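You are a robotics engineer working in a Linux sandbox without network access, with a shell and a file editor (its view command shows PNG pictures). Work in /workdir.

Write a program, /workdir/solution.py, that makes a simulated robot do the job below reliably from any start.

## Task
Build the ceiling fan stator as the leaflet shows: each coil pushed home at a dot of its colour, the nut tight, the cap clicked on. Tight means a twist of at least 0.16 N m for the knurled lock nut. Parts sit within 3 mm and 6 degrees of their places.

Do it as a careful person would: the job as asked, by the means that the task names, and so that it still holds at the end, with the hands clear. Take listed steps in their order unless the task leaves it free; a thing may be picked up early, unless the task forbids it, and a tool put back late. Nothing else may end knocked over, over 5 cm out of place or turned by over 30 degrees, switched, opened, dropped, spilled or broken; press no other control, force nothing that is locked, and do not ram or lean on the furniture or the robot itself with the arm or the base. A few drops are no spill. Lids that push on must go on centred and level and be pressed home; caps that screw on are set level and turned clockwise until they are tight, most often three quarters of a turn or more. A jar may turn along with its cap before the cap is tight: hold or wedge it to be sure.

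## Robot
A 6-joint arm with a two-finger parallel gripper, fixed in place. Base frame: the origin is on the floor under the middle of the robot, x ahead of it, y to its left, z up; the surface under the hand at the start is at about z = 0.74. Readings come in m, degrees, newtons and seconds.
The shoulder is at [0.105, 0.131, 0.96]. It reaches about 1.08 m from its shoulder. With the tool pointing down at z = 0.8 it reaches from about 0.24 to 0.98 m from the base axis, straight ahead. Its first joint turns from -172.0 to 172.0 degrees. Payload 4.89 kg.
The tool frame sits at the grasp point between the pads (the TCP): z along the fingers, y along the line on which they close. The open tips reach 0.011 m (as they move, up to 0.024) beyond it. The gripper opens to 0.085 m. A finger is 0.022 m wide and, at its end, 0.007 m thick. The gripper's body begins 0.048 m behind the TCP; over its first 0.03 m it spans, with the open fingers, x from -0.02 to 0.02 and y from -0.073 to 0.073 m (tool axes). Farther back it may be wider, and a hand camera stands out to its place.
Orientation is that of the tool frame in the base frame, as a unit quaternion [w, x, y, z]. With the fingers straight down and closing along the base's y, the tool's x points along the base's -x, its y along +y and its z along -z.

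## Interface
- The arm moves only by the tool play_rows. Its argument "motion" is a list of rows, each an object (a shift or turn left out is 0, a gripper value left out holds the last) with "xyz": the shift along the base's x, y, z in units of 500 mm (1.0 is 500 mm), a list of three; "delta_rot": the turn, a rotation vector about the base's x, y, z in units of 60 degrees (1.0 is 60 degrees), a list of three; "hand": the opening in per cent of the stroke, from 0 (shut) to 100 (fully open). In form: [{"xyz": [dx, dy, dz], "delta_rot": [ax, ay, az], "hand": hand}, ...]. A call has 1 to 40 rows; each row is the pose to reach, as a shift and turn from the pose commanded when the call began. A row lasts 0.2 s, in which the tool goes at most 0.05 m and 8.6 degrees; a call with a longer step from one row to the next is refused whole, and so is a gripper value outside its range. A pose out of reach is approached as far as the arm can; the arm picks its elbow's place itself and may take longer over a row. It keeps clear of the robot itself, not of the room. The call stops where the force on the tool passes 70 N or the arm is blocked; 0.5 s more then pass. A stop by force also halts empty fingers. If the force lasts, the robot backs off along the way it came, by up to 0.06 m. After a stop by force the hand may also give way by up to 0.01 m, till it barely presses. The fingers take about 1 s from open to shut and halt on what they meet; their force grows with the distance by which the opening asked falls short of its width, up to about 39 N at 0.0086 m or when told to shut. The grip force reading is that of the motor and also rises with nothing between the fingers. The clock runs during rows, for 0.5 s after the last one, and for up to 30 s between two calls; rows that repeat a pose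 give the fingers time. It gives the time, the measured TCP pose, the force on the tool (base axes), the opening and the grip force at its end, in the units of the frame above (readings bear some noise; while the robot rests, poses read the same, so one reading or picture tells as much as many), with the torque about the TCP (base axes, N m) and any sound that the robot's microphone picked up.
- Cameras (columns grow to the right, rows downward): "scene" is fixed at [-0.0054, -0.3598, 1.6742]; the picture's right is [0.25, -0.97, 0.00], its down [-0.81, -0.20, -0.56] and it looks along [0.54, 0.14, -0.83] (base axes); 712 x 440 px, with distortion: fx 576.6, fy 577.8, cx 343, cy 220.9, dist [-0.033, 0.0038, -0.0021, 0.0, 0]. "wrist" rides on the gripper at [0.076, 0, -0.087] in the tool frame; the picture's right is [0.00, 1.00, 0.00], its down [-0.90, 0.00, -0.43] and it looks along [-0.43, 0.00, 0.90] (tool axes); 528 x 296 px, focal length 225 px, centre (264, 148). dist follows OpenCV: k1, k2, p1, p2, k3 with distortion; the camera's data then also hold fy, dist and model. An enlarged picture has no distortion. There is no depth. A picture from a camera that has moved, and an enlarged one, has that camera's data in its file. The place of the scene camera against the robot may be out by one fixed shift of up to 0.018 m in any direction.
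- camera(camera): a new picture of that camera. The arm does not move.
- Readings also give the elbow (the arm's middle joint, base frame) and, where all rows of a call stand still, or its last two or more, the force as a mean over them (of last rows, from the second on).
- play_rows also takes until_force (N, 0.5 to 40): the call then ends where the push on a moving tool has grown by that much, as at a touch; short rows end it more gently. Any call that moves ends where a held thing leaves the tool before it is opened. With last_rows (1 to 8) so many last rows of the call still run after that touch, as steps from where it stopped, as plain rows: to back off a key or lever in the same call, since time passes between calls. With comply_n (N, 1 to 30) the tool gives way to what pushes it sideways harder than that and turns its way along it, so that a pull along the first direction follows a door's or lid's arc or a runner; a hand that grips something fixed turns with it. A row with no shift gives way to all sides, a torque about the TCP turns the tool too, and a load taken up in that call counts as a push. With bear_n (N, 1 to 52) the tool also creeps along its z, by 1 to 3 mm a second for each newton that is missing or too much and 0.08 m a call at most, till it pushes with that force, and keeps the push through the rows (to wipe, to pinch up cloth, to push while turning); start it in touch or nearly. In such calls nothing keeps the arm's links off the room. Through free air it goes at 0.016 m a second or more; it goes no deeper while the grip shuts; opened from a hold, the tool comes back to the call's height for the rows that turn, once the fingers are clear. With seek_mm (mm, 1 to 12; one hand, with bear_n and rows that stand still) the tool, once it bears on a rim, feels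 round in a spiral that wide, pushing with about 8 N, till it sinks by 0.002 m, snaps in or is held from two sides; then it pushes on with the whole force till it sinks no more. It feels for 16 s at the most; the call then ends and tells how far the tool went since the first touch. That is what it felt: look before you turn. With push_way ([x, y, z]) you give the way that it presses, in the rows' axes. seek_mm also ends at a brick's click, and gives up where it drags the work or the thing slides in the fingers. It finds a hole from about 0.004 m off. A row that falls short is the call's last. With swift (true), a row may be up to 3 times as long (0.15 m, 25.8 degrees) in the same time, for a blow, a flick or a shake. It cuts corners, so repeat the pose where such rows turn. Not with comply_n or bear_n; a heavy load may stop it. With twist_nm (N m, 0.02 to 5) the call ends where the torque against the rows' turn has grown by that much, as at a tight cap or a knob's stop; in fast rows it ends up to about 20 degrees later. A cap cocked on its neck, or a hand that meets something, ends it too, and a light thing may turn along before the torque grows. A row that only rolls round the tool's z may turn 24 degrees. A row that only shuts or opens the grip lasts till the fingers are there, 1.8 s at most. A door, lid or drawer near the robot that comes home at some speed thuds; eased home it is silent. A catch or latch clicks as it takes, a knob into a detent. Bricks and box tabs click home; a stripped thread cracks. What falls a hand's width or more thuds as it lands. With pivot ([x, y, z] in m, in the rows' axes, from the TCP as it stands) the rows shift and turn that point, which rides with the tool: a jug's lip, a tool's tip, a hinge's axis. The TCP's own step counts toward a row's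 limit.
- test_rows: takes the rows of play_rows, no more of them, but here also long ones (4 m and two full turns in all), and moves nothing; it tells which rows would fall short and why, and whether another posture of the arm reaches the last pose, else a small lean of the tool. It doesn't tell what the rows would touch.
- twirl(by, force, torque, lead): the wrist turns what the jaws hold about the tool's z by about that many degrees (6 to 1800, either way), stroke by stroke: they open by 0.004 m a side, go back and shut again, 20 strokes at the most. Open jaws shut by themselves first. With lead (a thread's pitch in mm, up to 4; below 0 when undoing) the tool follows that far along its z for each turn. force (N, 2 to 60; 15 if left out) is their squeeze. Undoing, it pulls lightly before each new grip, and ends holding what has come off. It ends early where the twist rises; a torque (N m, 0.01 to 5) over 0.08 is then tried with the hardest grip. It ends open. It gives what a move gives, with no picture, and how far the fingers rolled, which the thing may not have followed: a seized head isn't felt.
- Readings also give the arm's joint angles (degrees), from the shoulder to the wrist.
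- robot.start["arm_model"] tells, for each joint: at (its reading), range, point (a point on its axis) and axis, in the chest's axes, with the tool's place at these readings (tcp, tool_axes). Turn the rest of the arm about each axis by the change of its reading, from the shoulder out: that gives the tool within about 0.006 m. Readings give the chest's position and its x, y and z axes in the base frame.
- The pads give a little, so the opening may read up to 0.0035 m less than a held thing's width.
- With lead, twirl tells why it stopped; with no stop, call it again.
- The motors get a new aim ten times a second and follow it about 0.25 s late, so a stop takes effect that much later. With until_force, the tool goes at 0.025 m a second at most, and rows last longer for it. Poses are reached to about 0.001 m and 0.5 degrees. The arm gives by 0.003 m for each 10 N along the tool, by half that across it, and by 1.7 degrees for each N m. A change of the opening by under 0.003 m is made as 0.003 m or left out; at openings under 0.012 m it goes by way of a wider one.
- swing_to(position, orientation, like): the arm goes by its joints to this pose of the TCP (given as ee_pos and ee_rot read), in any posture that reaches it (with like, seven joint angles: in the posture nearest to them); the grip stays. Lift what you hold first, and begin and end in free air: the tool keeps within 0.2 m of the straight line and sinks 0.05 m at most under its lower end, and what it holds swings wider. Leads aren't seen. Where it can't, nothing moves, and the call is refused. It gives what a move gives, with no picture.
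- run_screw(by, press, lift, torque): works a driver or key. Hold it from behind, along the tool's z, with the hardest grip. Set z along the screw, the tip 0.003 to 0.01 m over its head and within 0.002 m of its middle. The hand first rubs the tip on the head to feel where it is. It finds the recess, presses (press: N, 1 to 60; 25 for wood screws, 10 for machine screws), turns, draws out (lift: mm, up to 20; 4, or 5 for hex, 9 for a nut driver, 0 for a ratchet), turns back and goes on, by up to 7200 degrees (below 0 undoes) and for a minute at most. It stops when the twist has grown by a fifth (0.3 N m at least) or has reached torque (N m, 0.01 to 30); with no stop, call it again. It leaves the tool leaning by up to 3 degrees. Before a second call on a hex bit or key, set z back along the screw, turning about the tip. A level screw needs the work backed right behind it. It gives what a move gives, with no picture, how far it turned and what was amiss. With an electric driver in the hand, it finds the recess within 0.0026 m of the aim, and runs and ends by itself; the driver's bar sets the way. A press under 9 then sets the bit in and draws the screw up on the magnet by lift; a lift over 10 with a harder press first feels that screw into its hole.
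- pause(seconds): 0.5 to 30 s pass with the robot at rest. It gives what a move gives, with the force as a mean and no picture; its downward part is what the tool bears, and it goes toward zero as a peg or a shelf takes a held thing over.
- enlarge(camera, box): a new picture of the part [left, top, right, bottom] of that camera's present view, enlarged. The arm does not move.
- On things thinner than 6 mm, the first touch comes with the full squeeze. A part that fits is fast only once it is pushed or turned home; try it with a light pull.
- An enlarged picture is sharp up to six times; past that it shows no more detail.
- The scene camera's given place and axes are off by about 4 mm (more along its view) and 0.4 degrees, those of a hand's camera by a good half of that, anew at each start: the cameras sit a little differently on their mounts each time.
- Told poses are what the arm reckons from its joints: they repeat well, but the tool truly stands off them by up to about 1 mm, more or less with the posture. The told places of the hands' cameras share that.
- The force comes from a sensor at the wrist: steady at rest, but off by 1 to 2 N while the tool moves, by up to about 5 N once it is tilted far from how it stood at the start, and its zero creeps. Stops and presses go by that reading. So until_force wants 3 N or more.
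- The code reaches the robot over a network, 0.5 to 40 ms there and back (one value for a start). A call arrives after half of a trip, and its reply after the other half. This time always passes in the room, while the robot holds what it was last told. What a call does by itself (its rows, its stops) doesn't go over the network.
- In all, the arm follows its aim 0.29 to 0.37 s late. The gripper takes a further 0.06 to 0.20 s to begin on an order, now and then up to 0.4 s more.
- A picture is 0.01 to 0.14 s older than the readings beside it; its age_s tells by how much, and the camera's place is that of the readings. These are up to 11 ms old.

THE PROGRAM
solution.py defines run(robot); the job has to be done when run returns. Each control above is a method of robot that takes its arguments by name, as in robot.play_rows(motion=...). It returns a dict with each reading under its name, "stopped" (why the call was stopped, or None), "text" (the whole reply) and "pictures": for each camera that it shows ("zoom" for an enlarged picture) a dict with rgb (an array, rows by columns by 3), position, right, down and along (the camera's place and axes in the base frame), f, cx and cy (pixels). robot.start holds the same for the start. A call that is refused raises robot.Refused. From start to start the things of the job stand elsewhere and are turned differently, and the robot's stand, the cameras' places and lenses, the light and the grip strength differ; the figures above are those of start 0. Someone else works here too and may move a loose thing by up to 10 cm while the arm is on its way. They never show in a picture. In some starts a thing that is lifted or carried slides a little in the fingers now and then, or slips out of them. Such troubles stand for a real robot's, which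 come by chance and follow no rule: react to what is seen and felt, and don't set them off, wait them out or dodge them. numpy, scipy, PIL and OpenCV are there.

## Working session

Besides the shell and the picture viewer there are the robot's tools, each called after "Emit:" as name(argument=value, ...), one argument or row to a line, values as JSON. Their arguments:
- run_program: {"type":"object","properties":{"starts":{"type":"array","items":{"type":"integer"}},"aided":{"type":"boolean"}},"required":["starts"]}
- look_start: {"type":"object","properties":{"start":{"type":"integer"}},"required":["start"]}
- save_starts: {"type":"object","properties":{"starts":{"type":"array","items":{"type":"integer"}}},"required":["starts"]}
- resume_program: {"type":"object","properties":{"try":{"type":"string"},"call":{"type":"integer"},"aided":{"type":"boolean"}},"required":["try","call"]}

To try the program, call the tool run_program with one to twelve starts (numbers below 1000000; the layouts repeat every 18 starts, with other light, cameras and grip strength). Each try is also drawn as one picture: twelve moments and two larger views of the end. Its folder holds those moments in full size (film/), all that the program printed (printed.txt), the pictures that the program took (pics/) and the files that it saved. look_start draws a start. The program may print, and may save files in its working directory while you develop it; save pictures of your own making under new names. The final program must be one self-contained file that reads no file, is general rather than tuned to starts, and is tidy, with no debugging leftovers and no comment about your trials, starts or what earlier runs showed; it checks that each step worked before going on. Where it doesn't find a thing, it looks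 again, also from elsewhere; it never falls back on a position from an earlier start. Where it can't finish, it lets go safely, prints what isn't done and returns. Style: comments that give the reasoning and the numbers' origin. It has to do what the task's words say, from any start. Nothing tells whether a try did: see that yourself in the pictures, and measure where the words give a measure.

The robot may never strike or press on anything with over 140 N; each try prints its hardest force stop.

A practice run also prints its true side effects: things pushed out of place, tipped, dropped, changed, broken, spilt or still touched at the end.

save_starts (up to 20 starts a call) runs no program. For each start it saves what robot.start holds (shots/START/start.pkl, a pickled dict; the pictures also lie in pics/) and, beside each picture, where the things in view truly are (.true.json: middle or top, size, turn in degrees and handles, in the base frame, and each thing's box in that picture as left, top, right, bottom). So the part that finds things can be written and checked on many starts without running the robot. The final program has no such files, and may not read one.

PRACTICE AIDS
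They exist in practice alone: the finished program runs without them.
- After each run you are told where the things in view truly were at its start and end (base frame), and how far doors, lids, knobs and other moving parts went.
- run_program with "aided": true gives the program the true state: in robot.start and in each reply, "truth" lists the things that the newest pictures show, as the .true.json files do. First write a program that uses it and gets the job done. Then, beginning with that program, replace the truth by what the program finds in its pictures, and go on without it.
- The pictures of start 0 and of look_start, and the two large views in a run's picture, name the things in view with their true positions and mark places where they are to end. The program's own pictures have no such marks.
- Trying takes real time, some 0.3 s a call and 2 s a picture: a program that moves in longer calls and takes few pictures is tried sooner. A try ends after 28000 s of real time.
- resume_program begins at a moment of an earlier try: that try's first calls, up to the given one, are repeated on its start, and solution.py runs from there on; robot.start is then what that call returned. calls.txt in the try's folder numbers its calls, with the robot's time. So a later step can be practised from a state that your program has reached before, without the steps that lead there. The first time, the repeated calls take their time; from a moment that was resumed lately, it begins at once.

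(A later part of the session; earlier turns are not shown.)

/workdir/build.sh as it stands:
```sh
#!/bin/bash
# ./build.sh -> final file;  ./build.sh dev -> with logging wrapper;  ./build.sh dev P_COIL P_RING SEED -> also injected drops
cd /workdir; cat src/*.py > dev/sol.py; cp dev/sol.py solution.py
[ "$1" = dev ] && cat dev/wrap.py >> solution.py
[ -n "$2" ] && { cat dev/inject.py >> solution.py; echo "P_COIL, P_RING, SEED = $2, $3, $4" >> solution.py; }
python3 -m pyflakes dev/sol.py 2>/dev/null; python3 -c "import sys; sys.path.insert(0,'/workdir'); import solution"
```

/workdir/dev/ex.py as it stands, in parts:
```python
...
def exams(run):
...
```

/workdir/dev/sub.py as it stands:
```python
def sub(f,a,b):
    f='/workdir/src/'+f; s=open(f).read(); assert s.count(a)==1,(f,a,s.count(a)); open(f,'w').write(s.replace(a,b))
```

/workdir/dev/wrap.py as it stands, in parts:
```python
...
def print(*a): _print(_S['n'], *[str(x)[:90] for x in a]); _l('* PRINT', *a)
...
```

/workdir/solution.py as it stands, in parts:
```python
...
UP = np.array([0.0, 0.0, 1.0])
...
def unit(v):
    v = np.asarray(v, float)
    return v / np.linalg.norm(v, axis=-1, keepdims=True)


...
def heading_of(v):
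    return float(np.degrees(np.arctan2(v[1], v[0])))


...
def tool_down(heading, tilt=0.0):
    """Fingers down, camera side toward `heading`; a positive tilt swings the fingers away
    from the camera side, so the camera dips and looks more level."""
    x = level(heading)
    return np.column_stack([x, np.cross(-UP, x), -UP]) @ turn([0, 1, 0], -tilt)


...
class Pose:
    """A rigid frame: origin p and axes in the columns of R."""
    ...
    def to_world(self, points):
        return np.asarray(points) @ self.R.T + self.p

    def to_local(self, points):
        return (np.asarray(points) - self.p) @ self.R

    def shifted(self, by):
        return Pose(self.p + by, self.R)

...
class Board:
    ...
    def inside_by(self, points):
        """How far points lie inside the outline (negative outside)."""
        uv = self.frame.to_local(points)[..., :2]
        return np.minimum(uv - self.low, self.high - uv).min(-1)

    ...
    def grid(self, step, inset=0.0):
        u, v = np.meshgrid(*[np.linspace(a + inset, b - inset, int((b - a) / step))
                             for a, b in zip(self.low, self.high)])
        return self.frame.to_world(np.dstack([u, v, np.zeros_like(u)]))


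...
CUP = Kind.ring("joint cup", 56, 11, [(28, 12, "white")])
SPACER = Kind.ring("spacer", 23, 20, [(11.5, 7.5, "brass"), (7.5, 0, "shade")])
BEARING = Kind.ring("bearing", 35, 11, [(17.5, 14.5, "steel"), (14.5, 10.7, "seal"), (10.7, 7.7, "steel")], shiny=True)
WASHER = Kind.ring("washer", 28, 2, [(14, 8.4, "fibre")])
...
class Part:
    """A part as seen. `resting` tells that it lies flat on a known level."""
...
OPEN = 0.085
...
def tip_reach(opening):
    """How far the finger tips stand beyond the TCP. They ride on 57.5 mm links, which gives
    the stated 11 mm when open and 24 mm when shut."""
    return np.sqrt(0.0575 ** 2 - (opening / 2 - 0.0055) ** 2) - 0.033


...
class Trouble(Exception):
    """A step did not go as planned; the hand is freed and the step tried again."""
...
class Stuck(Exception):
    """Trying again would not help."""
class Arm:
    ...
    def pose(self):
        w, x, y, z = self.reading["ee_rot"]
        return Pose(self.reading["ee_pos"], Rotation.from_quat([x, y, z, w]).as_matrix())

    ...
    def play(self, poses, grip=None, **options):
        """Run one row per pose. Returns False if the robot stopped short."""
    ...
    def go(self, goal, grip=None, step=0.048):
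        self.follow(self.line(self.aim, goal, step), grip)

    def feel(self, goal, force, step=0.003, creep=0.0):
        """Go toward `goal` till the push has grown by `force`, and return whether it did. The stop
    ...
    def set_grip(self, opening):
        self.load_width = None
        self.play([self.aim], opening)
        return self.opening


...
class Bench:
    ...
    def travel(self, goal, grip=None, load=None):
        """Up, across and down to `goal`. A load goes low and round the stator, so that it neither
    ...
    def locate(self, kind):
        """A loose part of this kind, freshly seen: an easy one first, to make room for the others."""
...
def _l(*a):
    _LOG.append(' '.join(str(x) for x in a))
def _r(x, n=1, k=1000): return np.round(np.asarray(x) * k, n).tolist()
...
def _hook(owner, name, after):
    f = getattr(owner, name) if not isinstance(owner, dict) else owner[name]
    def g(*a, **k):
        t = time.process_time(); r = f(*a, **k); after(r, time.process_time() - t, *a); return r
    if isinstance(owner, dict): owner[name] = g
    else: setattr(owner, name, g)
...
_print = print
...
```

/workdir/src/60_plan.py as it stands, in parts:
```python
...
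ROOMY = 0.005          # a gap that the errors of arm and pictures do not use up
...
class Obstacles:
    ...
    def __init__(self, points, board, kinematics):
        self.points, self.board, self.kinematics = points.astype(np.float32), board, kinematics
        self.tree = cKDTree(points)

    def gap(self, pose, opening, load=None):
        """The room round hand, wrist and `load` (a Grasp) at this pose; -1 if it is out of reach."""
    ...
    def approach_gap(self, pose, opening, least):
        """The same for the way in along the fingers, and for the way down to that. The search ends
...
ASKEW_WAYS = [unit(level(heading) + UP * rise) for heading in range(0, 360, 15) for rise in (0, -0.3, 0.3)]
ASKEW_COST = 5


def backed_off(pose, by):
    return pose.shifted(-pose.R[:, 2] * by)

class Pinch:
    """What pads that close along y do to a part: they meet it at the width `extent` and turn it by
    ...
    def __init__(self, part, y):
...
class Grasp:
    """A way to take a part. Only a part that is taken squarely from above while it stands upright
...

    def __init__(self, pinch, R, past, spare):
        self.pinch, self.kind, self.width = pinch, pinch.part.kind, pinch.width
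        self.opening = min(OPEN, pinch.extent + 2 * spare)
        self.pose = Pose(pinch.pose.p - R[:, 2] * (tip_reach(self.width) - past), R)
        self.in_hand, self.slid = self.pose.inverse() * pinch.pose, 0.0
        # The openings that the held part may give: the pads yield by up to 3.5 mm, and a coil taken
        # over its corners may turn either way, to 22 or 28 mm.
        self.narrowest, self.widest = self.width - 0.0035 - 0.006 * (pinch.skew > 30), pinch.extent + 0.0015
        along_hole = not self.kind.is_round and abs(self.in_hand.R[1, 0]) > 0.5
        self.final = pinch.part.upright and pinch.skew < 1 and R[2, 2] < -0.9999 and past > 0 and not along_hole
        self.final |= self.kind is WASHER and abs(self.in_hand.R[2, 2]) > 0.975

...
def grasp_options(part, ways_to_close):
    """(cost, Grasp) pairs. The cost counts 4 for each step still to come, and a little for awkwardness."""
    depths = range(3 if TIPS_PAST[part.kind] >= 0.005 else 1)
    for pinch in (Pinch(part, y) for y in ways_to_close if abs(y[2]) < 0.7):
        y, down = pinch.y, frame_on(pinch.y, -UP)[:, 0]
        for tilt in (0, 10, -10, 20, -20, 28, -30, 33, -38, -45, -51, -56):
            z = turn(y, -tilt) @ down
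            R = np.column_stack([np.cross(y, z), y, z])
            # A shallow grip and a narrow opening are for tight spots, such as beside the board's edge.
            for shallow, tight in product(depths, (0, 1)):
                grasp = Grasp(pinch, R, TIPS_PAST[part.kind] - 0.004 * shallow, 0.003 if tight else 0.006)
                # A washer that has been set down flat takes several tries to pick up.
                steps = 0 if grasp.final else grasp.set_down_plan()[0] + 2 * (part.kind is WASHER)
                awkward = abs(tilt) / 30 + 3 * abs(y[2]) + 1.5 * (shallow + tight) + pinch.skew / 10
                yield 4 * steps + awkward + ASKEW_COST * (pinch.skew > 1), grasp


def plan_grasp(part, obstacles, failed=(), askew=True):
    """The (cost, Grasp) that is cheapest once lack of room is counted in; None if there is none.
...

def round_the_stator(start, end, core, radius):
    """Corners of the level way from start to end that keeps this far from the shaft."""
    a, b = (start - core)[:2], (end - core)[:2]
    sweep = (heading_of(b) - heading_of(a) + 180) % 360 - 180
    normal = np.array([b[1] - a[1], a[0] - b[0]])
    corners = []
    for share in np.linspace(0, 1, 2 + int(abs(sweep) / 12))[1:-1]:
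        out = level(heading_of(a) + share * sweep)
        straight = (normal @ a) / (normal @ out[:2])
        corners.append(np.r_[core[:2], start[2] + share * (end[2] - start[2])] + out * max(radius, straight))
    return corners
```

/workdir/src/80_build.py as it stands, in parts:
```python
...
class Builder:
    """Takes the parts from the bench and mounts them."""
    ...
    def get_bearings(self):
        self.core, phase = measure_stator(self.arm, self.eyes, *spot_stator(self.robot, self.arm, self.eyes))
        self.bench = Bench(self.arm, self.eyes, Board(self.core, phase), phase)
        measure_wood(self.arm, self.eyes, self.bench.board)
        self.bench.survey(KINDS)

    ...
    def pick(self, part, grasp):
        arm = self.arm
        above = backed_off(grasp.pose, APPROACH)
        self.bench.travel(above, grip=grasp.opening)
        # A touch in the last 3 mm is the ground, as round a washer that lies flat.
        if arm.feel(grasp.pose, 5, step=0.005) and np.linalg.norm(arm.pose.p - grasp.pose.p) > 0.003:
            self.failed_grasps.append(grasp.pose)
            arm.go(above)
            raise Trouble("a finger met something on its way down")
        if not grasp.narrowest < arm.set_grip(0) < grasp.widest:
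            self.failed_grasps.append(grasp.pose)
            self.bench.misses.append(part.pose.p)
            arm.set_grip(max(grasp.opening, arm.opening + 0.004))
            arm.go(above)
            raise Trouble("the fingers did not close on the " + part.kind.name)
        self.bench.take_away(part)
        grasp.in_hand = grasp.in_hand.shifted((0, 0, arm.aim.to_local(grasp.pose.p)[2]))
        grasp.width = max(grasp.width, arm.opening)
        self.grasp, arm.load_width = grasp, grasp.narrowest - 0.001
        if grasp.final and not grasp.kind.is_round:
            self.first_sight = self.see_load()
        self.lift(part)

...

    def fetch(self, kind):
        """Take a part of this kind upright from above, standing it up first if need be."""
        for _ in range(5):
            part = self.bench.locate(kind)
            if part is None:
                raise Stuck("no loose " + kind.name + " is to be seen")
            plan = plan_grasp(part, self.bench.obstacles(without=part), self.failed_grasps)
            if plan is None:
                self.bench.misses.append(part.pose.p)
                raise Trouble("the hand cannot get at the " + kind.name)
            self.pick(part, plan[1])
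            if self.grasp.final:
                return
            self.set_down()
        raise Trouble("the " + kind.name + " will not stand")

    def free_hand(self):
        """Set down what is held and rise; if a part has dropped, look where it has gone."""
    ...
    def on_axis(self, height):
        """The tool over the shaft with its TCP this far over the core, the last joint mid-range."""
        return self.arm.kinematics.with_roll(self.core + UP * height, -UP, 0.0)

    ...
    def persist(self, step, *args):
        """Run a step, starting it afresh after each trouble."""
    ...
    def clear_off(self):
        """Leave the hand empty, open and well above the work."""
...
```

```bash
cd /workdir && export OMP_NUM_THREADS=1 && python3 - <<'E'
import sys; sys.path.insert(0,'dev')
from sub import sub
sub('60_plan.py','''    def __init__(self, pinch, R, past, spare):
        self.pinch, self.kind, self.width = pinch, pinch.part.kind, pinch.width
        self.opening = min(OPEN, pinch.extent + 2 * spare)
        self.pose = Pose(pinch.pose.p - R[:, 2] * (tip_reach(self.width) - past), R)
''','''    def __init__(self, pinch, R, past, spare, aside=0.0, shut_to=0.0):
        self.pinch, self.kind, self.width = pinch, pinch.part.kind, pinch.width
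        self.opening, self.shut_to = min(OPEN, pinch.extent + 2 * spare), shut_to
        self.pose = Pose(pinch.pose.p + R @ (aside, 0, past - tip_reach(self.width)), R)
''')
sub('60_plan.py','''                # A washer that has been set down flat takes several tries to pick up.
''','''                # A washer that has been set down flat takes several more steps to pick up.
''')
sub('60_plan.py','''def round_the_stator(''','''def plan_corner_grasp(washer, obstacles):
    """A washer that lies flat on the board is too thin for the fingers' rounded tips. On a corner, though,
    they can reach down beside it. Returns that Grasp and the points of the washer's way there, or None."""
    board, start = obstacles.board, washer.pose.p
    if abs(washer.pose.R[2, 2]) < 0.96 or abs(start[2] - board.top) > 0.005 or board.inside_by(start) < 0:
        return None
    things = cKDTree(obstacles.points[obstacles.points[:, 2] > board.top + 0.003, :2])
    stops = board.grid(0.04, inset=0.02).reshape(-1, 3) + UP * WASHER.half[2]
    plans = []
    for corner, side in product(product(*zip(board.low, board.high)), (1, -1)):
        out = board.frame.R @ unit([*np.sign(corner), 0])
        goal = board.frame.to_world([*corner, WASHER.half[2]]) - out * ON_CORNER
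        R = tool_down(heading_of(out * side))
        # Fingers that shut all the way would shove the board if they missed the washer.
        grasp = Grasp(Pinch(Part(WASHER, Pose(goal, R), 1.0, True), R[:, 1]), R, 0.005, 0.006, side * ON_CORNER, 0.019)
        if obstacles.approach_gap(grasp.pose, grasp.opening, 0.002) > 0.002:
            for stop in [goal, *stops]:
                way = np.vstack([np.linspace(a, b, 2 + int(np.linalg.norm(b - a) / 0.004))
                                 for a, b in ((start, stop), (stop, goal))])
                cramped = np.maximum(0.025 - things.query(way[:, :2], k=[3])[0], 0).sum()
                plans.append((0.004 * len(way) + 10 * cramped, grasp, way))
    return min(plans, key=first)[1:] if plans else None


def round_the_stator(''')
sub('60_plan.py','''ASKEW_COST = 5
''','''ASKEW_COST = 5
# From a corner of the board to the middle of a washer on it: more than the hole's radius of 8.4 mm, or the washer
# tips over, and less than the 11 mm that the pads reach in from there.
ON_CORNER = 0.0095
''')
sub('80_build.py','''arm.set_grip(0) < grasp.widest''','''arm.set_grip(grasp.shut_to) < grasp.widest''')
sub('80_build.py','''    def fetch(self, kind):
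        """Take a part of this kind upright from above, standing it up first if need be."""
        for _ in range(5):
            part = self.bench.locate(kind)
            if part is None:
                raise Stuck("no loose " + kind.name + " is to be seen")
            plan = plan_grasp(part, self.bench.obstacles(without=part), self.failed_grasps)
            if plan is None:
                self.bench.misses.append(part.pose.p)
                raise Trouble("the hand cannot get at the " + kind.name)
            self.pick(part, plan[1])
            if self.grasp.final:
''','''    def drag(self, washer, way, obstacles):
        """Draw a flat washer along under the shut finger tips; aimed 1.3 mm too deep, they press with 4 N."""
        arm, tips = self.arm, UP * (WASHER.half[2] + tip_reach(0))
        R = max((tool_down(heading) for heading in range(0, 360, 30)),
                key=lambda R: min(obstacles.gap(Pose(point + tips + UP * ROOMY, R), 0) for point in way))
        self.bench.travel(Pose(way[0] + tips + UP * 0.02, R), grip=0)
        arm.feel(Pose(way[0] + tips - UP * 0.003, R), 4, creep=0.006)
        pressing = arm.aim.shifted(-UP * 0.0013)
        arm.play([pressing] + [pressing.shifted((point - way[0]) * (1, 1, 0)) for point in way], until_force=15)
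        arm.go(arm.aim.shifted(UP * 0.02), step=0.005)
        washer.pose = washer.pose.shifted(way[-1] - way[0])

    def get_at(self, kind):
        """A loose part of this kind and the way to take it."""
        for _ in range(25):
            part = self.bench.locate(kind)
            if part is None:
                raise Stuck("no loose " + kind.name + " is to be seen")
            obstacles = self.bench.obstacles(without=part)
            at_corner = kind is WASHER and plan_corner_grasp(part, obstacles)
            if not at_corner:
                break
            grasp, way = at_corner
            if np.linalg.norm((way[-1] - way[0])[:2]) < 0.0015:
                return part, grasp
            # The washer lags by up to a fifth of the way, so it is looked at again after 40 mm.
            self.drag(part, way[:11], obstacles)
        plan = plan_grasp(part, obstacles, self.failed_grasps)
        if plan is None:
            self.bench.misses.append(part.pose.p)
            raise Trouble("the hand cannot get at the " + kind.name)
        return part, plan[1]

    def fetch(self, kind):
        """Take a part of this kind upright from above, standing it up first if need be."""
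        for _ in range(5):
            self.pick(*self.get_at(kind))
            if self.grasp.final:
''')
E
awk 'length>120' src/*.py
cat > dev/exp_w4.py <<'E'

_hook(Builder, 'drag', lambda r, t, b, w, way, ob: _l('* DRAG', _r(b.bench.board.frame.to_local(way[0])), _r(b.bench.board.frame.to_local(way[-1]))))
_hook(globals(), 'plan_corner_grasp', lambda r, t, *a: _l('* corner plan', r and len(r[1]), '%.1fs' % t))
def _run(robot):
    b = Builder(robot); arm = b.arm
    b.get_bearings(); board = b.bench.board; F = board.frame
    for k in (CUP, SPACER, BEARING): b.persist(b.mount_ring, k)
    rng = np.random.default_rng(int(abs(b.core[0] * 1e7)))
    for i in range(2):
        b.persist(b.fetch, WASHER)
        r, z = ((rng.uniform(.14, .24), .03), (.125, .07))[i]
        spot = Pose(np.r_[(b.core + unit((arm.aim.p - b.core) * (1, 1, 0)) * r)[:2], b.core[2] + z], b.on_axis(0).R)
        b.bench.travel(spot, load=b.grasp); arm.set_grip(.04); _print('dropped')
        b.free_hand()
    b.persist(b.mount_ring, WASHER); _print('washer on')
    b.clear_off()
E
./build.sh dev && cat dev/exp_w4.py >> solution.py && python3 -c "import solution"
```

```text
(no output)
```

Emit:
run_program(
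  starts=[66,61,70,72],
  aided=true,
)

```text
start 66: the program ran to its end; ended at 1560 s after 890 calls; force stops 0; side effects: none; picture: runs/030_start66/film.png
truly, at the start (base frame, m): red coil middle [0.865, -0.232, 0.766], turned -89.0 degrees; red coil middle [0.922, -0.19, 0.766], turned -142.0 degrees; yellow coil middle [0.885, -0.08, 0.766], turned -10.0 degrees; yellow coil middle [0.824, -0.166, 0.766], turned -135.0 degrees; blue coil middle [0.765, -0.002, 0.766], turned -122.0 degrees; blue coil middle [0.844, -0.054, 0.766], turned -136.0 degrees; red coil middle [0.778, -0.043, 0.766], turned -135.0 degrees; red coil middle [0.863, -0.127, 0.766], turned -135.0 degrees; yellow coil middle [0.781, -0.124, 0.766], turned -45.0 degrees; yellow coil middle [0.82, -0.085, 0.766], turned -45.0 degrees; blue coil middle [0.944, -0.131, 0.766], turned -45.0 degrees; blue coil middle [0.694, 0.005, 0.751], turned -124.0 degrees; joint cup middle [0.643, -0.393, 0.757], turned -55.0 degrees; shaft spacer middle [0.551, -0.47, 0.762], turned -120.0 degrees; shaft bearing middle [0.527, -0.528, 0.757], turned -149.0 degrees; fibre washer middle [0.498, -0.449, 0.763], turned -135.0 degrees
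truly, at the end (base frame, m): red coil middle [0.868, -0.239, 0.766], turned -90.0 degrees; yellow coil middle [0.889, -0.087, 0.766], turned -11.0 degrees; blue coil middle [0.768, -0.004, 0.766], turned -123.0 degrees; blue coil middle [0.849, -0.06, 0.766], turned -137.0 degrees; red coil middle [0.817, -0.03, 0.766], turned -171.0 degrees; yellow coil middle [0.824, -0.091, 0.766], turned -46.0 degrees; blue coil middle [0.694, 0.005, 0.751], turned -124.0 degrees; joint cup middle [0.702, -0.281, 0.821], turned 0.0 degrees; shaft spacer middle [0.702, -0.281, 0.829], turned -80.0 degrees; shaft bearing middle [0.702, -0.281, 0.844], turned -169.0 degrees; fibre washer middle [0.821, 0.071, 0.741], turned 159.0 degrees; knurled lock nut middle [0.49, -0.357, 0.758], turned 145.0 degrees; shaft cap middle [0.456, -0.421, 0.761], turned 156.0 degrees; binding tape roll middle [0.872, 0.083, 0.75], turned -135.0 degrees; thread cop middle [0.93, 0.025, 0.775], turned -135.0 degrees; wedge pusher middle [0.988, -0.033, 0.791], turned -135.0 degrees
dropped
562 Trying again: the fingers did not close on the washer
581 Trying again: the fingers did not close on the washer
600 Trying again: the fingers did not close on the washer
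657 Trying again: the fingers did not close on the washer
676 Trying again: the fingers did not close on the washer
715 Trying again: the fingers did not close on the washer
735 Trying again: the fingers did not close on the washer
754 Trying again: the fingers did not close on the washer
773 Trying again: the fingers did not close on the washer
813 Trying again: the fingers did not close on the washer
833 Trying again: the fingers did not close on the washer
852 Trying again: the fingers did not close on the washer
872 Trying again: the fingers did not close on the washer
889 Trying again: a finger met something on its way down
Traceback (most recent call last):
  File "solution.py", line 1906, in run
    try: _run(_Robot(robot))
         ~~~~^^^^^^^^^^^^^^^
  File "solution.py", line 1923, in _run
    b.persist(b.fetch, WASHER)
    ~~~~~~~~~^^^^^^^^^^^^^^^^^
  File "solution.py", line 1811, in persist
    raise Stuck(trouble)
<run_path>.Stuck: a finger met something on its way down

start 61: the program ran to its end; ended at 1564 s after 904 calls; force stops 0; side effects: none; picture: runs/030_start61/film.png
truly, at the start (base frame, m): red coil middle [0.89, -0.305, 0.766], turned -112.0 degrees; red coil middle [0.905, -0.24, 0.766], turned -45.0 degrees; yellow coil middle [0.961, -0.133, 0.751], turned -47.0 degrees; yellow coil middle [0.789, -0.243, 0.766], turned -45.0 degrees; blue coil middle [0.854, -0.069, 0.766], turned 121.0 degrees; blue coil middle [0.859, -0.117, 0.766], turned -45.0 degrees; red coil middle [0.776, -0.145, 0.766], turned -132.0 degrees; red coil middle [0.863, -0.198, 0.766], turned -135.0 degrees; yellow coil middle [0.781, -0.194, 0.766], turned -45.0 degrees; yellow coil middle [0.82, -0.156, 0.766], turned -45.0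 degrees; blue coil middle [0.95, -0.257, 0.766], turned -95.0 degrees; blue coil middle [0.706, -0.129, 0.766], turned -140.0 degrees; joint cup middle [0.665, -0.479, 0.757], turned -130.0 degrees; shaft spacer middle [0.61, -0.518, 0.762], turned -111.0 degrees; shaft bearing middle [0.588, -0.439, 0.757], turned 161.0 degrees; fibre washer middle [0.499, -0.52, 0.763], turned -135.0 degrees
truly, at the end (base frame, m): red coil middle [0.89, -0.306, 0.766], turned -112.0 degrees; red coil middle [0.905, -0.241, 0.766], turned -45.0 degrees; yellow coil middle [0.961, -0.133, 0.751], turned -47.0 degrees; yellow coil middle [0.789, -0.243, 0.766], turned -45.0 degrees; blue coil middle [0.854, -0.069, 0.766], turned 121.0 degrees; blue coil middle [0.859, -0.117, 0.766], turned -45.0 degrees; red coil middle [0.776, -0.145, 0.766], turned -132.0 degrees; red coil middle [0.863, -0.198, 0.766], turned -135.0 degrees; yellow coil middle [0.782, -0.195, 0.766], turned -45.0 degrees; yellow coil middle [0.82, -0.156, 0.766], turned -45.0 degrees; blue coil middle [0.95, -0.257, 0.766], turned -95.0 degrees; blue coil middle [0.707, -0.129, 0.766], turned -140.0 degrees; joint cup middle [0.701, -0.347, 0.821], turned -94.0 degrees; shaft bearing middle [0.701, -0.347, 0.845], turned -142.0 degrees; fibre washer middle [0.735, -0.202, 0.753], turned -126.0 degrees; knurled lock nut middle [0.542, -0.385, 0.758], turned -125.0 degrees
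112 Trying again: the part slipped out of the fingers
dropped
613 Trying again: the fingers did not close on the washer
633 Trying again: the fingers did not close on the washer
668 Trying again: the fingers did not close on the washer
687 Trying again: the fingers did not close on the washer
719 Trying again: the fingers did not close on the washer
739 Trying again: the fingers did not close on the washer
758 Trying again: the fingers did not close on the washer
777 Trying again: the fingers did not close on the washer
796 Trying again: the fingers did not close on the washer
815 Trying again: the fingers did not close on the washer
833 Trying again: the part slipped out of the fingers
864 Trying again: the fingers did not close on the washer
883 Trying again: the fingers did not close on the washer
903 Trying again: the fingers did not close on the washer
Traceback (most recent call last):
  File "solution.py", line 1906, in run
    try: _run(_Robot(robot))
         ~~~~^^^^^^^^^^^^^^^
  File "solution.py", line 1923, in _run
    b.persist(b.fetch, WASHER)
    ~~~~~~~~~^^^^^^^^^^^^^^^^^
  File "solution.py", line 1811, in persist
    raise Stuck(trouble)
<run_path>.Stuck: the fingers did not close on the washer

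start 70: the program ran to its end; ended at 924 s after 489 calls; force stops 1, the hardest at 70 N; side effects: none; picture: runs/030_start70/film.png
truly, at the start (base frame, m): red coil middle [0.826, -0.199, 0.766], turned 36.0 degrees; red coil middle [0.879, -0.176, 0.766], turned -97.0 degrees; yellow coil middle [0.905, -0.048, 0.766], turned 1.0 degrees; yellow coil middle [0.772, -0.132, 0.766], turned -78.0 degrees; blue coil middle [0.738, 0.098, 0.754], turned -87.0 degrees; blue coil middle [0.846, 0.001, 0.766], turned -89.0 degrees; red coil middle [0.709, 0.03, 0.766], turned 9.0 degrees; red coil middle [0.844, -0.091, 0.766], turned -168.0 degrees; yellow coil middle [0.727, -0.105, 0.766], turned 28.0 degrees; yellow coil middle [0.785, -0.049, 0.766], turned -45.0 degrees; blue coil middle [0.919, -0.132, 0.766], turned -3.0 degrees; blue coil middle [0.675, -0.033, 0.766], turned 114.0 degrees; joint cup middle [0.522, -0.358, 0.757], turned 79.0 degrees; shaft spacer middle [0.452, -0.497, 0.751], turned 134.0 degrees; shaft bearing middle [0.366, -0.388, 0.755], turned 17.0 degrees; fibre washer middle [0.463, -0.414, 0.763], turned -135.0 degrees
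truly, at the end (base frame, m): red coil middle [0.826, -0.2, 0.766], turned 36.0 degrees; red coil middle [0.879, -0.176, 0.766], turned -97.0 degrees; yellow coil middle [0.905, -0.048, 0.766], turned 1.0 degrees; yellow coil middle [0.772, -0.132, 0.766], turned -78.0 degrees; blue coil middle [0.738, 0.098, 0.754], turned -87.0 degrees; blue coil middle [0.846, 0.001, 0.766], turned -89.0 degrees; red coil middle [0.709, 0.03, 0.766], turned 9.0 degrees; red coil middle [0.844, -0.091, 0.766], turned -167.0 degrees; yellow coil middle [0.727, -0.105, 0.766], turned 28.0 degrees; yellow coil middle [0.785, -0.05, 0.766], turned -45.0 degrees; blue coil middle [0.919, -0.132, 0.766], turned -3.0 degrees; blue coil middle [0.675, -0.033, 0.766], turned 115.0 degrees; joint cup middle [0.665, -0.241, 0.821], turned 91.0 degrees; shaft spacer middle [0.665, -0.241, 0.829], turned -145.0 degrees; shaft bearing middle [0.665, -0.241, 0.844], turned -46.0 degrees; fibre washer middle [0.665, -0.241, 0.851], turned -101.0 degrees
dropped
327 Trying again: the fingers did not close on the washer
347 Trying again: the fingers did not close on the washer
367 Trying again: the fingers did not close on the washer
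387 Trying again: the fingers did not close on the washer
405 Trying again: a finger met something on its way down
dropped
450 Trying again: the fingers did not close on the washer
washer on

start 72: the program ran to its end; ended at 791 s after 429 calls; force stops 3, the hardest at 74 N; side effects: none; picture: runs/030_start72/film.png
truly, at the start (base frame, m): red coil middle [0.767, -0.279, 0.766], turned 87.0 degrees; red coil middle [0.817, -0.235, 0.766], turned 82.0 degrees; yellow coil middle [0.793, -0.101, 0.766], turned -75.0 degrees; yellow coil middle [0.694, -0.183, 0.766], turned 48.0 degrees; blue coil middle [0.732, 0.03, 0.751], turned 118.0 degrees; blue coil middle [0.789, -0.031, 0.751], turned -121.0 degrees; red coil middle [0.672, -0.078, 0.766], turned -135.0 degrees; red coil middle [0.739, -0.163, 0.766], turned -113.0 degrees; yellow coil middle [0.664, -0.139, 0.766], turned 78.0 degrees; yellow coil middle [0.714, -0.12, 0.766], turned -45.0 degrees; blue coil middle [0.878, -0.183, 0.766], turned 7.0 degrees; blue coil middle [0.598, -0.052, 0.76], turned 87.0 degrees; joint cup middle [0.421, -0.57, 0.757], turned 126.0 degrees; shaft spacer middle [0.548, -0.434, 0.762], turned -78.0 degrees; shaft bearing middle [0.525, -0.504, 0.757], turned -135.0 degrees; fibre washer middle [0.392, -0.484, 0.763], turned -135.0 degrees
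truly, at the end (base frame, m): red coil middle [0.767, -0.28, 0.766], turned 87.0 degrees; red coil middle [0.817, -0.235, 0.766], turned 82.0 degrees; yellow coil middle [0.793, -0.101, 0.766], turned -75.0 degrees; yellow coil middle [0.694, -0.182, 0.766], turned 48.0 degrees; blue coil middle [0.732, 0.03, 0.751], turned 118.0 degrees; blue coil middle [0.789, -0.031, 0.751], turned -121.0 degrees; red coil middle [0.672, -0.078, 0.766], turned -135.0 degrees; red coil middle [0.739, -0.164, 0.766], turned -113.0 degrees; yellow coil middle [0.664, -0.139, 0.766], turned 78.0 degrees; yellow coil middle [0.714, -0.12, 0.766], turned -45.0 degrees; blue coil middle [0.878, -0.183, 0.766], turned 7.0 degrees; blue coil middle [0.598, -0.051, 0.76], turned 87.0 degrees; joint cup middle [0.593, -0.311, 0.821], turned 173.0 degrees; shaft spacer middle [0.593, -0.311, 0.829], turned -47.0 degrees; shaft bearing middle [0.594, -0.311, 0.844], turned -118.0 degrees; fibre washer middle [0.594, -0.311, 0.851], turned -20.0 degrees
dropped
168 Trying again: the fingers did not close on the washer
188 Trying again: the fingers did not close on the washer
207 Trying again: the fingers did not close on the washer
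227 Trying again: the fingers did not close on the washer
246 Trying again: the fingers did not close on the washer
265 Trying again: the fingers did not close on the washer
285 Trying again: the fingers did not close on the washer
dropped
330 Trying again: the fingers did not close on the washer
350 Trying again: the fingers did not close on the washer
369 Trying again: the fingers did not close on the washer
388 Trying again: the fingers did not close on the washer
washer on
```

```bash
cd /workdir && for s in 66 61 70 72; do echo == $s; awk '/examine washer/{n++} n>=2' runs/030_start$s/log.txt | grep -E '^\* (examine|DRAG|corner|pick)' | sed -e 's/examine washer.*-> /ex /' -e 's/fibre washer//' | cut -c1-120 | head -$([ $s = 66 ] && echo 45 || echo 15); done
```

```text
== 66
* ex washer [0.544, -0.408, 0.753] tilt 0 yaw -80 q 0.82 rest 1 [('', [-0.5, -0.3, -0.1], -125.0, 0)] 1.1s
* corner plan 85 0.2s
* DRAG [-203.7, 15.6, 1.0] [-182.8, 49.6, 1.0]
* ex washer [0.536, -0.372, 0.753] tilt 0 yaw -180 q 0.82 rest 1 [('', [0.2, -0.3, -0.1], -124.0, 0)] 1.2s
* corner plan 76 0.2s
* DRAG [-184.2, 46.9, 1.0] [-163.6, 80.7, 1.0]
* ex washer [0.529, -0.343, 0.753] tilt 0 yaw -140 q 0.77 rest 1 [('', [-0.8, 0.1, -0.1], -124.0, 0)] 1.2s
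* corner plan 69 0.2s
* DRAG [-168.5, 72.8, 1.0] [-148.4, 105.6, 1.0]
* ex washer [0.521, -0.308, 0.753] tilt 0 yaw -0 q 0.82 rest 1 [('', [-0.1, -0.4, -0.1], -124.0, 0)] 1.2s
* corner plan 45 0.2s
* DRAG [-150.1, 103.1, 1.0] [-181.8, 126.4, 1.0]
* ex washer [0.484, -0.314, 0.753] tilt 0 yaw -80 q 0.81 rest 1 [('', [0.3, 0.2, -0.1], -122.0, 0)] 1.3s
* corner plan 36 0.2s
* DRAG [-179.9, 125.0, 1.0] [-207.1, 145.0, 1.0]
* ex washer [0.452, -0.32, 0.753] tilt 0 yaw -160 q 0.82 rest 1 [('', [-0.8, 0.4, -0.1], -123.0, 0)] 1.3s
* corner plan 28 0.2s
* DRAG [-206.7, 143.5, 1.0] [-245.4, 149.4, 1.0]
* ex washer [0.422, -0.341, 0.753] tilt 0 yaw -180 q 0.81 rest 1 [('', [-0.4, -0.3, -0.1], -122.0, 0)] 1.4s
* corner plan 140 0.1s
* DRAG [-243.7, 149.7, 1.0] [-204.1, 149.2, 1.0]
* ex washer [0.447, -0.317, 0.753] tilt 0 yaw -180 q 0.79 rest 1 [('', [-0.8, -0.5, -0.1], -123.0, 0)] 1.4s
* corner plan 134 0.1s
* DRAG [-208.8, 148.5, 1.0] [-173.6, 129.7, 1.0]
* ex washer [0.485, -0.307, 0.753] tilt 0 yaw 20 q 0.82 rest 1 [('', [-0.3, 0.1, -0.1], -122.0, 0)] 1.2s
* corner plan 125 0.1s
* DRAG [-174.7, 129.7, 1.0] [-141.1, 112.1, 1.0]
* ex washer [0.519, -0.297, 0.753] tilt 0 yaw -140 q 0.82 rest 1 [('', [-0.4, 0.0, -0.1], -123.0, 0)] 1.2s
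* corner plan 116 0.1s
* DRAG [-143.7, 112.8, 1.0] [-112.4, 104.9, 1.0]
* ex washer [0.541, -0.286, 0.753] tilt 0 yaw -0 q 0.76 rest 1 [('', [-0.2, -0.2, -0.1], -122.0, 0)] 1.2s
* corner plan 110 0.1s
* DRAG [-120.3, 104.8, 1.0] [-80.7, 109.8, 1.0]
* ex washer [0.564, -0.258, 0.753] tilt 0 yaw 0 q 0.82 rest 1 [('', [0.1, 0.2, -0.1], -122.0, 0)] 1.1s
* corner plan 101 0.1s
* DRAG [-83.8, 108.5, 1.0] [-44.3, 113.6, 1.0]
* ex washer [0.587, -0.23, 0.753] tilt 0 yaw 180 q 0.81 rest 1 [('', [-0.5, -0.3, -0.1], -123.0, 0)] 1.2s
* corner plan 92 0.1s
* DRAG [-48.5, 112.3, 1.0] [-9.0, 117.5, 1.0]
* ex washer [0.606, -0.206, 0.753] tilt 0 yaw 180 q 0.74 rest 1 [('', [-0.1, -0.2, -0.1], -124.0, 0)] 1.2s
* corner plan 84 0.1s
* DRAG [-17.7, 115.8, 1.0] [21.9, 121.0, 1.0]
* ex washer [0.628, -0.179, 0.753] tilt 0 yaw 80 q 0.79 rest 1 [('', [-0.2, -0.2, -0.1], -124.0, 0)] 1.2s
* corner plan 75 0.1s
* DRAG [16.8, 119.6, 1.0] [55.2, 128.7, 1.0]
== 61
* ex washer [0.521, -0.502, 0.753] tilt 0 yaw -180 q 0.81 rest 1 [('', [0.4, 0.4, 0.3], -114.0, 0)] 1.2s
* corner plan 74 0.2s
* DRAG [-236.2, 17.3, 1.0] [-217.1, 51.8, 1.0]
* ex None None 2.0s
* ex washer [0.565, -0.532, 0.753] tilt 0 yaw -180 q 0.81 rest 1 [('', [0.8, 0.7, 0.3], -114.0, 0)] 1.1s
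* corner plan 85 0.2s
* DRAG [-227.3, -35.1, 1.0] [-214.5, 2.4, 1.0]
* ex washer [0.547, -0.498, 0.753] tilt 0 yaw -0 q 0.81 rest 1 [('', [0.5, -0.0, 0.3], -115.0, 0)] 1.2s
* corner plan 75 0.2s
* DRAG [-215.3, 1.4, 1.0] [-202.2, 39.2, 1.0]
* ex washer [0.531, -0.466, 0.753] tilt 0 yaw -80 q 0.81 rest 1 [('', [0.5, 0.3, 0.3], -114.0, 0)] 1.3s
* corner plan 45 0.2s
* DRAG [-203.6, 35.5, 1.0] [-234.5, 59.7, 1.0]
* ex washer [0.5, -0.471, 0.753] tilt 0 yaw -180 q 0.74 rest 1 [('', [0.5, 0.2, 0.3], -116.0, 0)] 1.3s
* corner plan 37 0.1s
== 70
* ex washer [0.533, -0.354, 0.753] tilt 0 yaw -160 q 0.83 rest 1 [('', [0.5, -0.0, 0.1], -79.0, 0)] 1.2s
* corner plan 71 0.1s
* DRAG [-173.0, 12.5, 1.0] [-170.9, 51.5, 1.0]
* ex washer [0.509, -0.327, 0.753] tilt 0 yaw 60 q 0.82 rest 1 [('', [-0.0, 0.3, 0.1], -79.0, 0)] 1.0s
* corner plan 61 0.1s
* DRAG [-171.0, 49.2, 1.0] [-168.8, 89.1, 1.0]
* ex washer [0.486, -0.301, 0.753] tilt 0 yaw -180 q 0.82 rest 1 [('', [-0.4, -0.2, 0.1], -78.0, 0)] 1.3s
* corner plan 53 0.1s
* DRAG [-169.5, 83.7, 1.0] [-167.1, 122.0, 1.0]
* ex washer [0.461, -0.273, 0.753] tilt 0 yaw -180 q 0.81 rest 1 [('', [0.0, 0.6, 0.1], -77.0, 0)] 1.1s
* corner plan 39 0.1s
* DRAG [-167.3, 120.7, 1.0] [-200.5, 141.0, 1.0]
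* ex washer [0.425, -0.283, 0.753] tilt 0 yaw -180 q 0.81 rest 1 [('', [0.1, 0.3, 0.1], -79.0, 0)] 1.4s
* corner plan 30 0.1s
* DRAG [-199.2, 139.6, 1.0] [-237.7, 146.5, 1.0]
== 72
* ex washer [0.395, -0.461, 0.753] tilt 0 yaw 0 q 0.84 rest 1 [('', [0.2, -0.9, -0.1], -105.0, 0)] 1.2s
* corner plan None 0.0s
* pick washer final True tilt 0 w 28.0 open 40.0 gap 2.2 skew 0 lean -0 then -0 roll 7
* ex washer [0.399, -0.46, 0.753] tilt 0 yaw -180 q 0.86 rest 1 [('', [0.7, -0.2, -0.1], -97.0, 0)] 1.0s
* corner plan None 0.0s
* pick washer final True tilt -0 w 28.0 open 40.0 gap 2.2 skew 0 lean 0 then 0 roll 38
* ex washer [0.401, -0.461, 0.753] tilt 0 yaw 120 q 0.86 rest 1 [('', [0.4, -0.4, -0.1], -92.0, 0)] 1.3s
* corner plan None 0.0s
* pick washer final True tilt -0 w 28.0 open 40.0 gap 2.2 skew 0 lean 0 then -0 roll 68
* ex washer [0.406, -0.467, 0.753] tilt 0 yaw 160 q 0.83 rest 1 [('', [0.7, -0.7, -0.1], -96.0, 0)] 1.3s
* corner plan None 0.0s
* pick washer final True tilt -0 w 28.0 open 40.0 gap 2.2 skew 0 lean 0 then -0 roll -82
* ex washer [0.402, -0.44, 0.754] tilt 40 yaw 162 q 0.68 rest 0 [('', [-0.6, -0.1, 0.6], -97.0, 0)] 1.2s
* corner plan None 0.0s
* pick washer final True tilt -0 w 28.0 open 35.0 gap 2.3 skew 39 lean 0 then 9 roll 54
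```

```bash
cd /workdir && grep -h -B4 'passed its limit' runs/030_start7[02]/log.txt | sed -e "s/\['stops so far[^']*'//" | cut -c1-170; echo; grep -m1 -B8 'DRAG' runs/030_start61/log.txt | cut -c1-190; grep -h "until_force': 15" runs/030_*/log.txt | grep -c stopped;  grep -h "until_force': 15" runs/030_*/log.txt | wc -l; for s in 66 61 70; do grep -E '^\* (DRAG|pick washer)' runs/030_start$s/log.txt | cut -c1-60 | tr '\n' ' ' | sed -e 's/\* DRAG//g' -e 's/, 1.0\]/]/g' -e 's/\] \[[^]]*\]/]/g' -e 's/\* pick washer final[^*[]*/P /g'; echo; echo; done
```

```text
#380 739.5 play_ 3  [0.4123, -0.1651, 0.9255] [-0.4, 1.1, -0.7] -0.02 0.0853 0.1 
#381 741.8 play_ 8  [0.3939, -0.3017, 0.9256] [-0.8, 0.2, -0.2] -0.02 0.0399 0.1 
#382 743.6 play_ 6  [0.3941, -0.3011, 0.8085] [-0.9, -0.4, -0.1] 0.0 0.0399 0.0 
#383 746.0 play_ 7 {'until_force': 5} [0.3942, -0.3014, 0.7747] [-0.8, -0.2, -0.4] 0.0 0.0399 0.0 ['stopped in row 7: the force on the tool changed by as much as was aske
#384 747.5 play_ 1  [0.3942, -0.3015, 0.7778] [-0.6, 0.1, 0.4] -0.03 0.0 34.8 , 'stopped in row 1: the force on the tool passed its limit at 70 N (the readings are from a
--
#220 444.4 play_ 3  [0.5415, -0.4792, 0.9256] [-0.3, -0.1, -0.4] 0.01 0.0849 0.1 
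#221 448.1 play_ 15  [0.405, -0.4672, 0.9252] [0.5, -0.2, -0.1] 0.0 0.0403 0.0 
#222 450.0 play_ 6  [0.4053, -0.4674, 0.8088] [0.5, 0.1, 0.2] 0.03 0.0403 0.1 
#223 452.2 play_ 7 {'until_force': 5} [0.4053, -0.4675, 0.7746] [0.4, -0.5, 1.0] 0.02 0.0403 0.0 
#224 453.6 play_ 1  [0.4077, -0.4707, 0.7769] [0.9, 0.1, 0.0] 0.0 0.0 27.4 , 'stopped in row 1: the force on the tool passed its limit at 70 N (the readings are from afte
--
#278 537.8 play_ 3  [0.5378, -0.397, 0.9253] [0.7, 0.0, -0.8] 0.0 0.0853 0.1 ]
#279 539.8 play_ 6  [0.405, -0.4391, 0.9254] [0.2, -0.1, 0.0] 0.01 0.0403 0.1 ]
#280 541.7 play_ 6  [0.405, -0.4391, 0.8083] [0.8, 0.0, 0.5] 0.02 0.0403 0.1 ]
#281 543.8 play_ 7 {'until_force': 5} [0.4053, -0.4396, 0.7744] [-0.8, 0.4, 2.5] 0.01 0.0403 0.1 ]
#282 545.2 play_ 1  [0.4052, -0.4395, 0.7779] [-0.2, 2.1, 5.6] 0.0 0.0 27.4 , 'stopped in row 1: the force on the tool passed its limit at 70 N (the readings are from aft
--
#343 633.1 play_ 3  [0.5663, -0.2649, 0.9261] [0.6, -0.1, -0.8] -0.02 0.0853 0.1 ]
#344 636.6 play_ 14  [0.4928, -0.3885, 0.9266] [0.6, 0.2, 0.0] -0.01 0.04 0.1 ]
#345 638.5 play_ 6  [0.4927, -0.3883, 0.8096] [0.0, -0.3, 0.2] 0.02 0.04 0.1 ]
#346 640.6 play_ 7 {'until_force': 5} [0.4927, -0.3884, 0.775] [0.4, 0.2, -0.3] 0.02 0.04 0.0 ]
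#347 641.8 play_ 1  [0.4934, -0.3891, 0.778] [-0.1, 0.8, 3.5] -0.01 0.0 27.7 , 'stopped in row 1: the force on the tool passed its limit at 74 N (the readings are from af

* examine washer [0.521, -0.501, 0.753] tilt 0 yaw -180 q 0.64 rest 1 -> washer [0.521, -0.502, 0.753] tilt 0 yaw -180 q 0.81 rest 1 [('fibre washer', [0.4, 0.4, 0.3], -114.0, 0)] 1.2s
* corner plan 74 0.2s
#201 415.1 play_ 3  [0.5388, -0.3612, 0.9259] [-0.2, -0.6, 0.5] -0.02 0.0851 0.1 
#202 420.0 play_ 21  [0.5221, -0.5014, 0.9258] [0.0, 0.1, 0.3] -0.03 0.0 26.2 
#203 422.1 play_ 7  [0.5224, -0.5016, 0.798] [0.0, -0.4, 0.6] -0.02 0.0 25.4 
#204 425.1 play_ 12 {'until_force': 4} [0.5223, -0.5017, 0.776] [-0.7, 0.1, 3.4] -0.01 0.0 25.0 
#205 428.2 play_ 12 {'until_force': 15} [0.5117, -0.4648, 0.7759] [0.4, -3.3, 5.3] -0.02 0.0 25.6 
#206 430.1 play_ 6  [0.511, -0.4644, 0.7937] [-0.1, -0.5, 0.2] -0.03 0.0 25.8 
* DRAG [-236.2, 17.3, 1.0] [-217.1, 51.8, 1.0]
0
48
P [-203.7, 15.6]  [-184.2, 46.9]  [-168.5, 72.8]  [-150.1, 103.1]  [-179.9, 125.0]  [-206.7, 143.5]  [-243.7, 149.7]  [-208.8, 148.5]  [-174.7, 129.7]  [-143.7, 112.8]  [-120.3, 104.8]  [-83.8, 108.5]  [-48.5, 112.3]  [-17.7, 115.8]  [16.8, 119.6]  [49.1, 126.5]  [85.7, 134.9]  [123.3, 145.2]  [154.8, 146.9] P P P [181.6, 123.7]  [217.1, 117.0] P P [247.8, 126.8] P P P P [301.9, 124.0] P P P P P 

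P [-236.2, 17.3]  [-227.3, -35.1]  [-215.3, 1.4]  [-203.6, 35.5]  [-229.1, 53.8]  [-254.6, 73.7]  [-283.0, 96.2]  [-294.6, 131.6]  [-260.2, 128.9]  [-229.1, 126.7]  [-198.6, 124.5]  [-164.6, 121.5]  [-137.2, 118.5]  [-101.5, 116.1]  [-67.2, 113.1]  [-35.2, 110.7]  [1.7, 108.0]  [33.7, 105.5]  [70.6, 105.7]  [108.0, 103.7] P P P P P P P P P P P P P P 

P [-173.0, 12.5]  [-171.0, 49.2]  [-169.5, 83.7]  [-167.3, 120.7]  [-199.2, 139.6] P P P P P P P P 
```

```bash
cd /workdir && export OMP_NUM_THREADS=1 && cat dev/ex.py | head -40; cat > /tmp/w1.py <<'E'
import sys; sys.path.insert(0,'/workdir/dev')
from ex import *
for run in ('030_start66','030_start61','030_start70','030_start72'):
    k=0
    for e in exams(run):
        if e['kind'] is not WASHER or not e['res']: continue
        k+=1
        if k>11: break
        b=e['board']; L=b.frame.to_local(e['cloud']); d=np.linalg.norm(L[:,:2]-(-.31,.165),axis=1); N=L[d<.04]
        print(run[-2:],(b.frame.to_local(e['res'][0])*1000).round(),len(N),len(N) and (np.percentile(N[:,2],[0,50,100])*1000).round(1),len(N) and (N.mean(0)*1000).round())
E
python3 /tmp/w1.py
```

```text
# replay of examine records:  exams(run) -> list of dict(n, kind, guess, res, pics, truth, cloud)
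import sys; sys.path.insert(0,'/workdir/dev')
from rec import *
NAME={'joint cup':'joint cup','shaft spacer':'spacer','shaft bearing':'bearing','fibre washer':'washer','knurled lock nut':'nut'}
def tparts(T):
    out=[]
    for t in T:
        n=NAME.get(t['name'],t['name'])
        if n in KN: out.append(Part(KN[n],Pose(t['centre'],turn(UP,t['yaw'])),1,True))
    return out
def exams(run):
    R,board,mount,wood=load(run); out=[]
    for i,r in enumerate(R):
        if r[0]=='examine':
            pics=[x for x in R[:i] if x[0]=='pic']
            # a failed examine may be followed by a scan pair
            k=max(j for j in range(len(pics)) if pics[j][2]['f']>600 and j>=2 and abs(pics[j-1][2]['f']-450)<25)
            out.append(dict(n=r[1],kind=KN[r[2]],guess=r[3],res=r[4],pics=pics[k-2:k+1],cloud=r[5],board=board,mount=mount,wood=wood,run=run))
    return out
def views_of(e):
    T={tuple(t['centre']):t for p in e['pics'] for t in p[3]}.values()
    e['truth']=list(T); P=[p for p in tparts(T) if e['board'].from_shaft(p.pose.p)>.09]
    return [View(p[2],e['mount'],e['board'],e['wood'],P) for p in e['pics']]
def crop(view,im,p,half=.035,size=200):
    c=view.project(p); r=half*view.f[0]/view.pose.to_local(p)[2]
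    M=np.array([[size/2/r,0,size/2-c[0]*size/2/r],[0,size/2/r,size/2-c[1]*size/2/r]])
    return cv2.warpAffine(im,M,(size,size),flags=cv2.INTER_LINEAR)
def ev(view,m): return np.dstack([((view.evidence(m)+1)*127).astype(np.uint8)]*3)
66 [-265.   19.   11.] 23 [-5.  -3.7 -0.6] [-313.  145.   -3.]
66 [-204.   16.    1.] 23 [-5.  -3.7 -0.6] [-313.  145.   -3.]
66 [-184.   47.    1.] 23 [-5.  -3.7 -0.6] [-313.  145.   -3.]
66 [-168.   73.    1.] 23 [-5.  -3.7 -0.6] [-313.  145.   -3.]
66 [-150.  103.    1.] 23 [-5.  -3.7 -0.6] [-313.  145.   -3.]
66 [-180.  125.    1.] 23 [-5.  -3.7 -0.6] [-313.  145.   -3.]
66 [-207.  144.    1.] 29 [-6.7 -2.9 -0.6] [-313.  143.   -3.]
66 [-244.  150.    1.] 34 [-6.7 -4.3 -1.4] [-313.  145.   -4.]
66 [-209.  149.    1.] 28 [-6.7 -4.1 -1.4] [-313.  148.   -4.]
66 [-175.  130.    1.] 28 [-6.7 -4.1 -1.4] [-313.  148.   -4.]
66 [-144.  113.    1.] 28 [-6.7 -4.1 -1.4] [-313.  148.   -4.]
61 [-265.   20.   11.] 39 [-5.9 -1.2  0.8] [-311.  144.   -2.]
61 [-236.   17.    1.] 39 [-5.9 -1.2  0.8] [-311.  144.   -2.]
61 [-227.  -35.    1.] 29 [-5.  -3.8 -2. ] [-313.  145.   -4.]
61 [-215.    1.    1.] 29 [-5.  -3.8 -2. ] [-313.  145.   -4.]
61 [-204.   36.    1.] 29 [-5.  -3.8 -2. ] [-313.  145.   -4.]
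61 [-229.   54.    1.] 29 [-5.  -3.8 -2. ] [-313.  145.   -4.]
61 [-255.   74.    1.] 68 [-6.8 -3.6  0.5] [-302.  158.   -4.]
61 [-283.   96.    1.] 67 [-6.8 -2.7 -1.1] [-303.  156.   -3.]
61 [-295.  132.    1.] 67 [ -6.8  -2.7 130.5] [-303.  156.   10.]
61 [-260.  129.    1.] 64 [ -6.8  -2.4 130.5] [-303.  158.   12.]
61 [-229.  127.    1.] 70 [ -6.8  -3.1 130.5] [-301.  158.   10.]
70 [-265.   20.   11.] 68 [-6.8 -4.9  1.6] [-298.  161.   -5.]
70 [-173.   13.    1.] 68 [-6.8 -4.9  1.6] [-298.  161.   -5.]
70 [-171.   49.    1.] 68 [-6.8 -4.9  1.6] [-298.  161.   -5.]
70 [-170.   84.    1.] 68 [-6.8 -4.9  1.6] [-298.  161.   -5.]
70 [-167.  121.    1.] 68 [-6.8 -4.9  1.6] [-298.  161.   -5.]
70 [-199.  140.    1.] 69 [-6.8 -5.   1.6] [-300.  159.   -5.]
70 [-235.  146.    1.] 58 [-6.8 -6.  -1.5] [-306.  159.   -6.]
70 [-238.  145.    1.] 55 [-6.8 -4.4 -1.3] [-303.  164.   -5.]
70 [-237.  145.    1.] 132 [-6.8 -4.8  0.4] [-314.  159.   -4.]
70 [-234.  148.    1.] 91 [-6.8 -5.9  0. ] [-311.  167.   -5.]
70 [-226.  148.    1.] 83 [-6.8 -5.1 -1.7] [-311.  165.   -5.]
72 [-265.   20.   11.] 59 [-5.4 -2.   0.2] [-309.  159.   -2.]
72 [-246.   35.    1.] 70 [-6.7 -2.8  2.6] [-307.  161.   -3.]
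72 [-243.   33.    1.] 70 [-6.7 -2.8  2.6] [-307.  161.   -3.]
72 [-242.   31.    1.] 84 [-6.7 -2.9  2.6] [-309.  157.   -3.]
72 [-243.   24.    1.] 75 [-6.7 -3.7  2.6] [-307.  162.   -3.]
72 [-226.   45.    2.] 75 [-6.7 -3.7  2.6] [-307.  162.   -3.]
72 [-226.   44.    1.] 75 [-6.7 -3.7  2.6] [-307.  162.   -3.]
72 [-223.   44.    1.] 96 [-6.8 -3.3  2.6] [-308.  158.   -3.]
72 [-222.   40.    1.] 65 [-6.7 -3.4  2.6] [-303.  166.   -3.]
72 [-124.   22.    1.] 65 [-6.7 -3.4  2.6] [-303.  166.   -3.]
72 [-125.   18.    1.] 65 [-6.7 -3.4  2.6] [-303.  166.   -3.]
```

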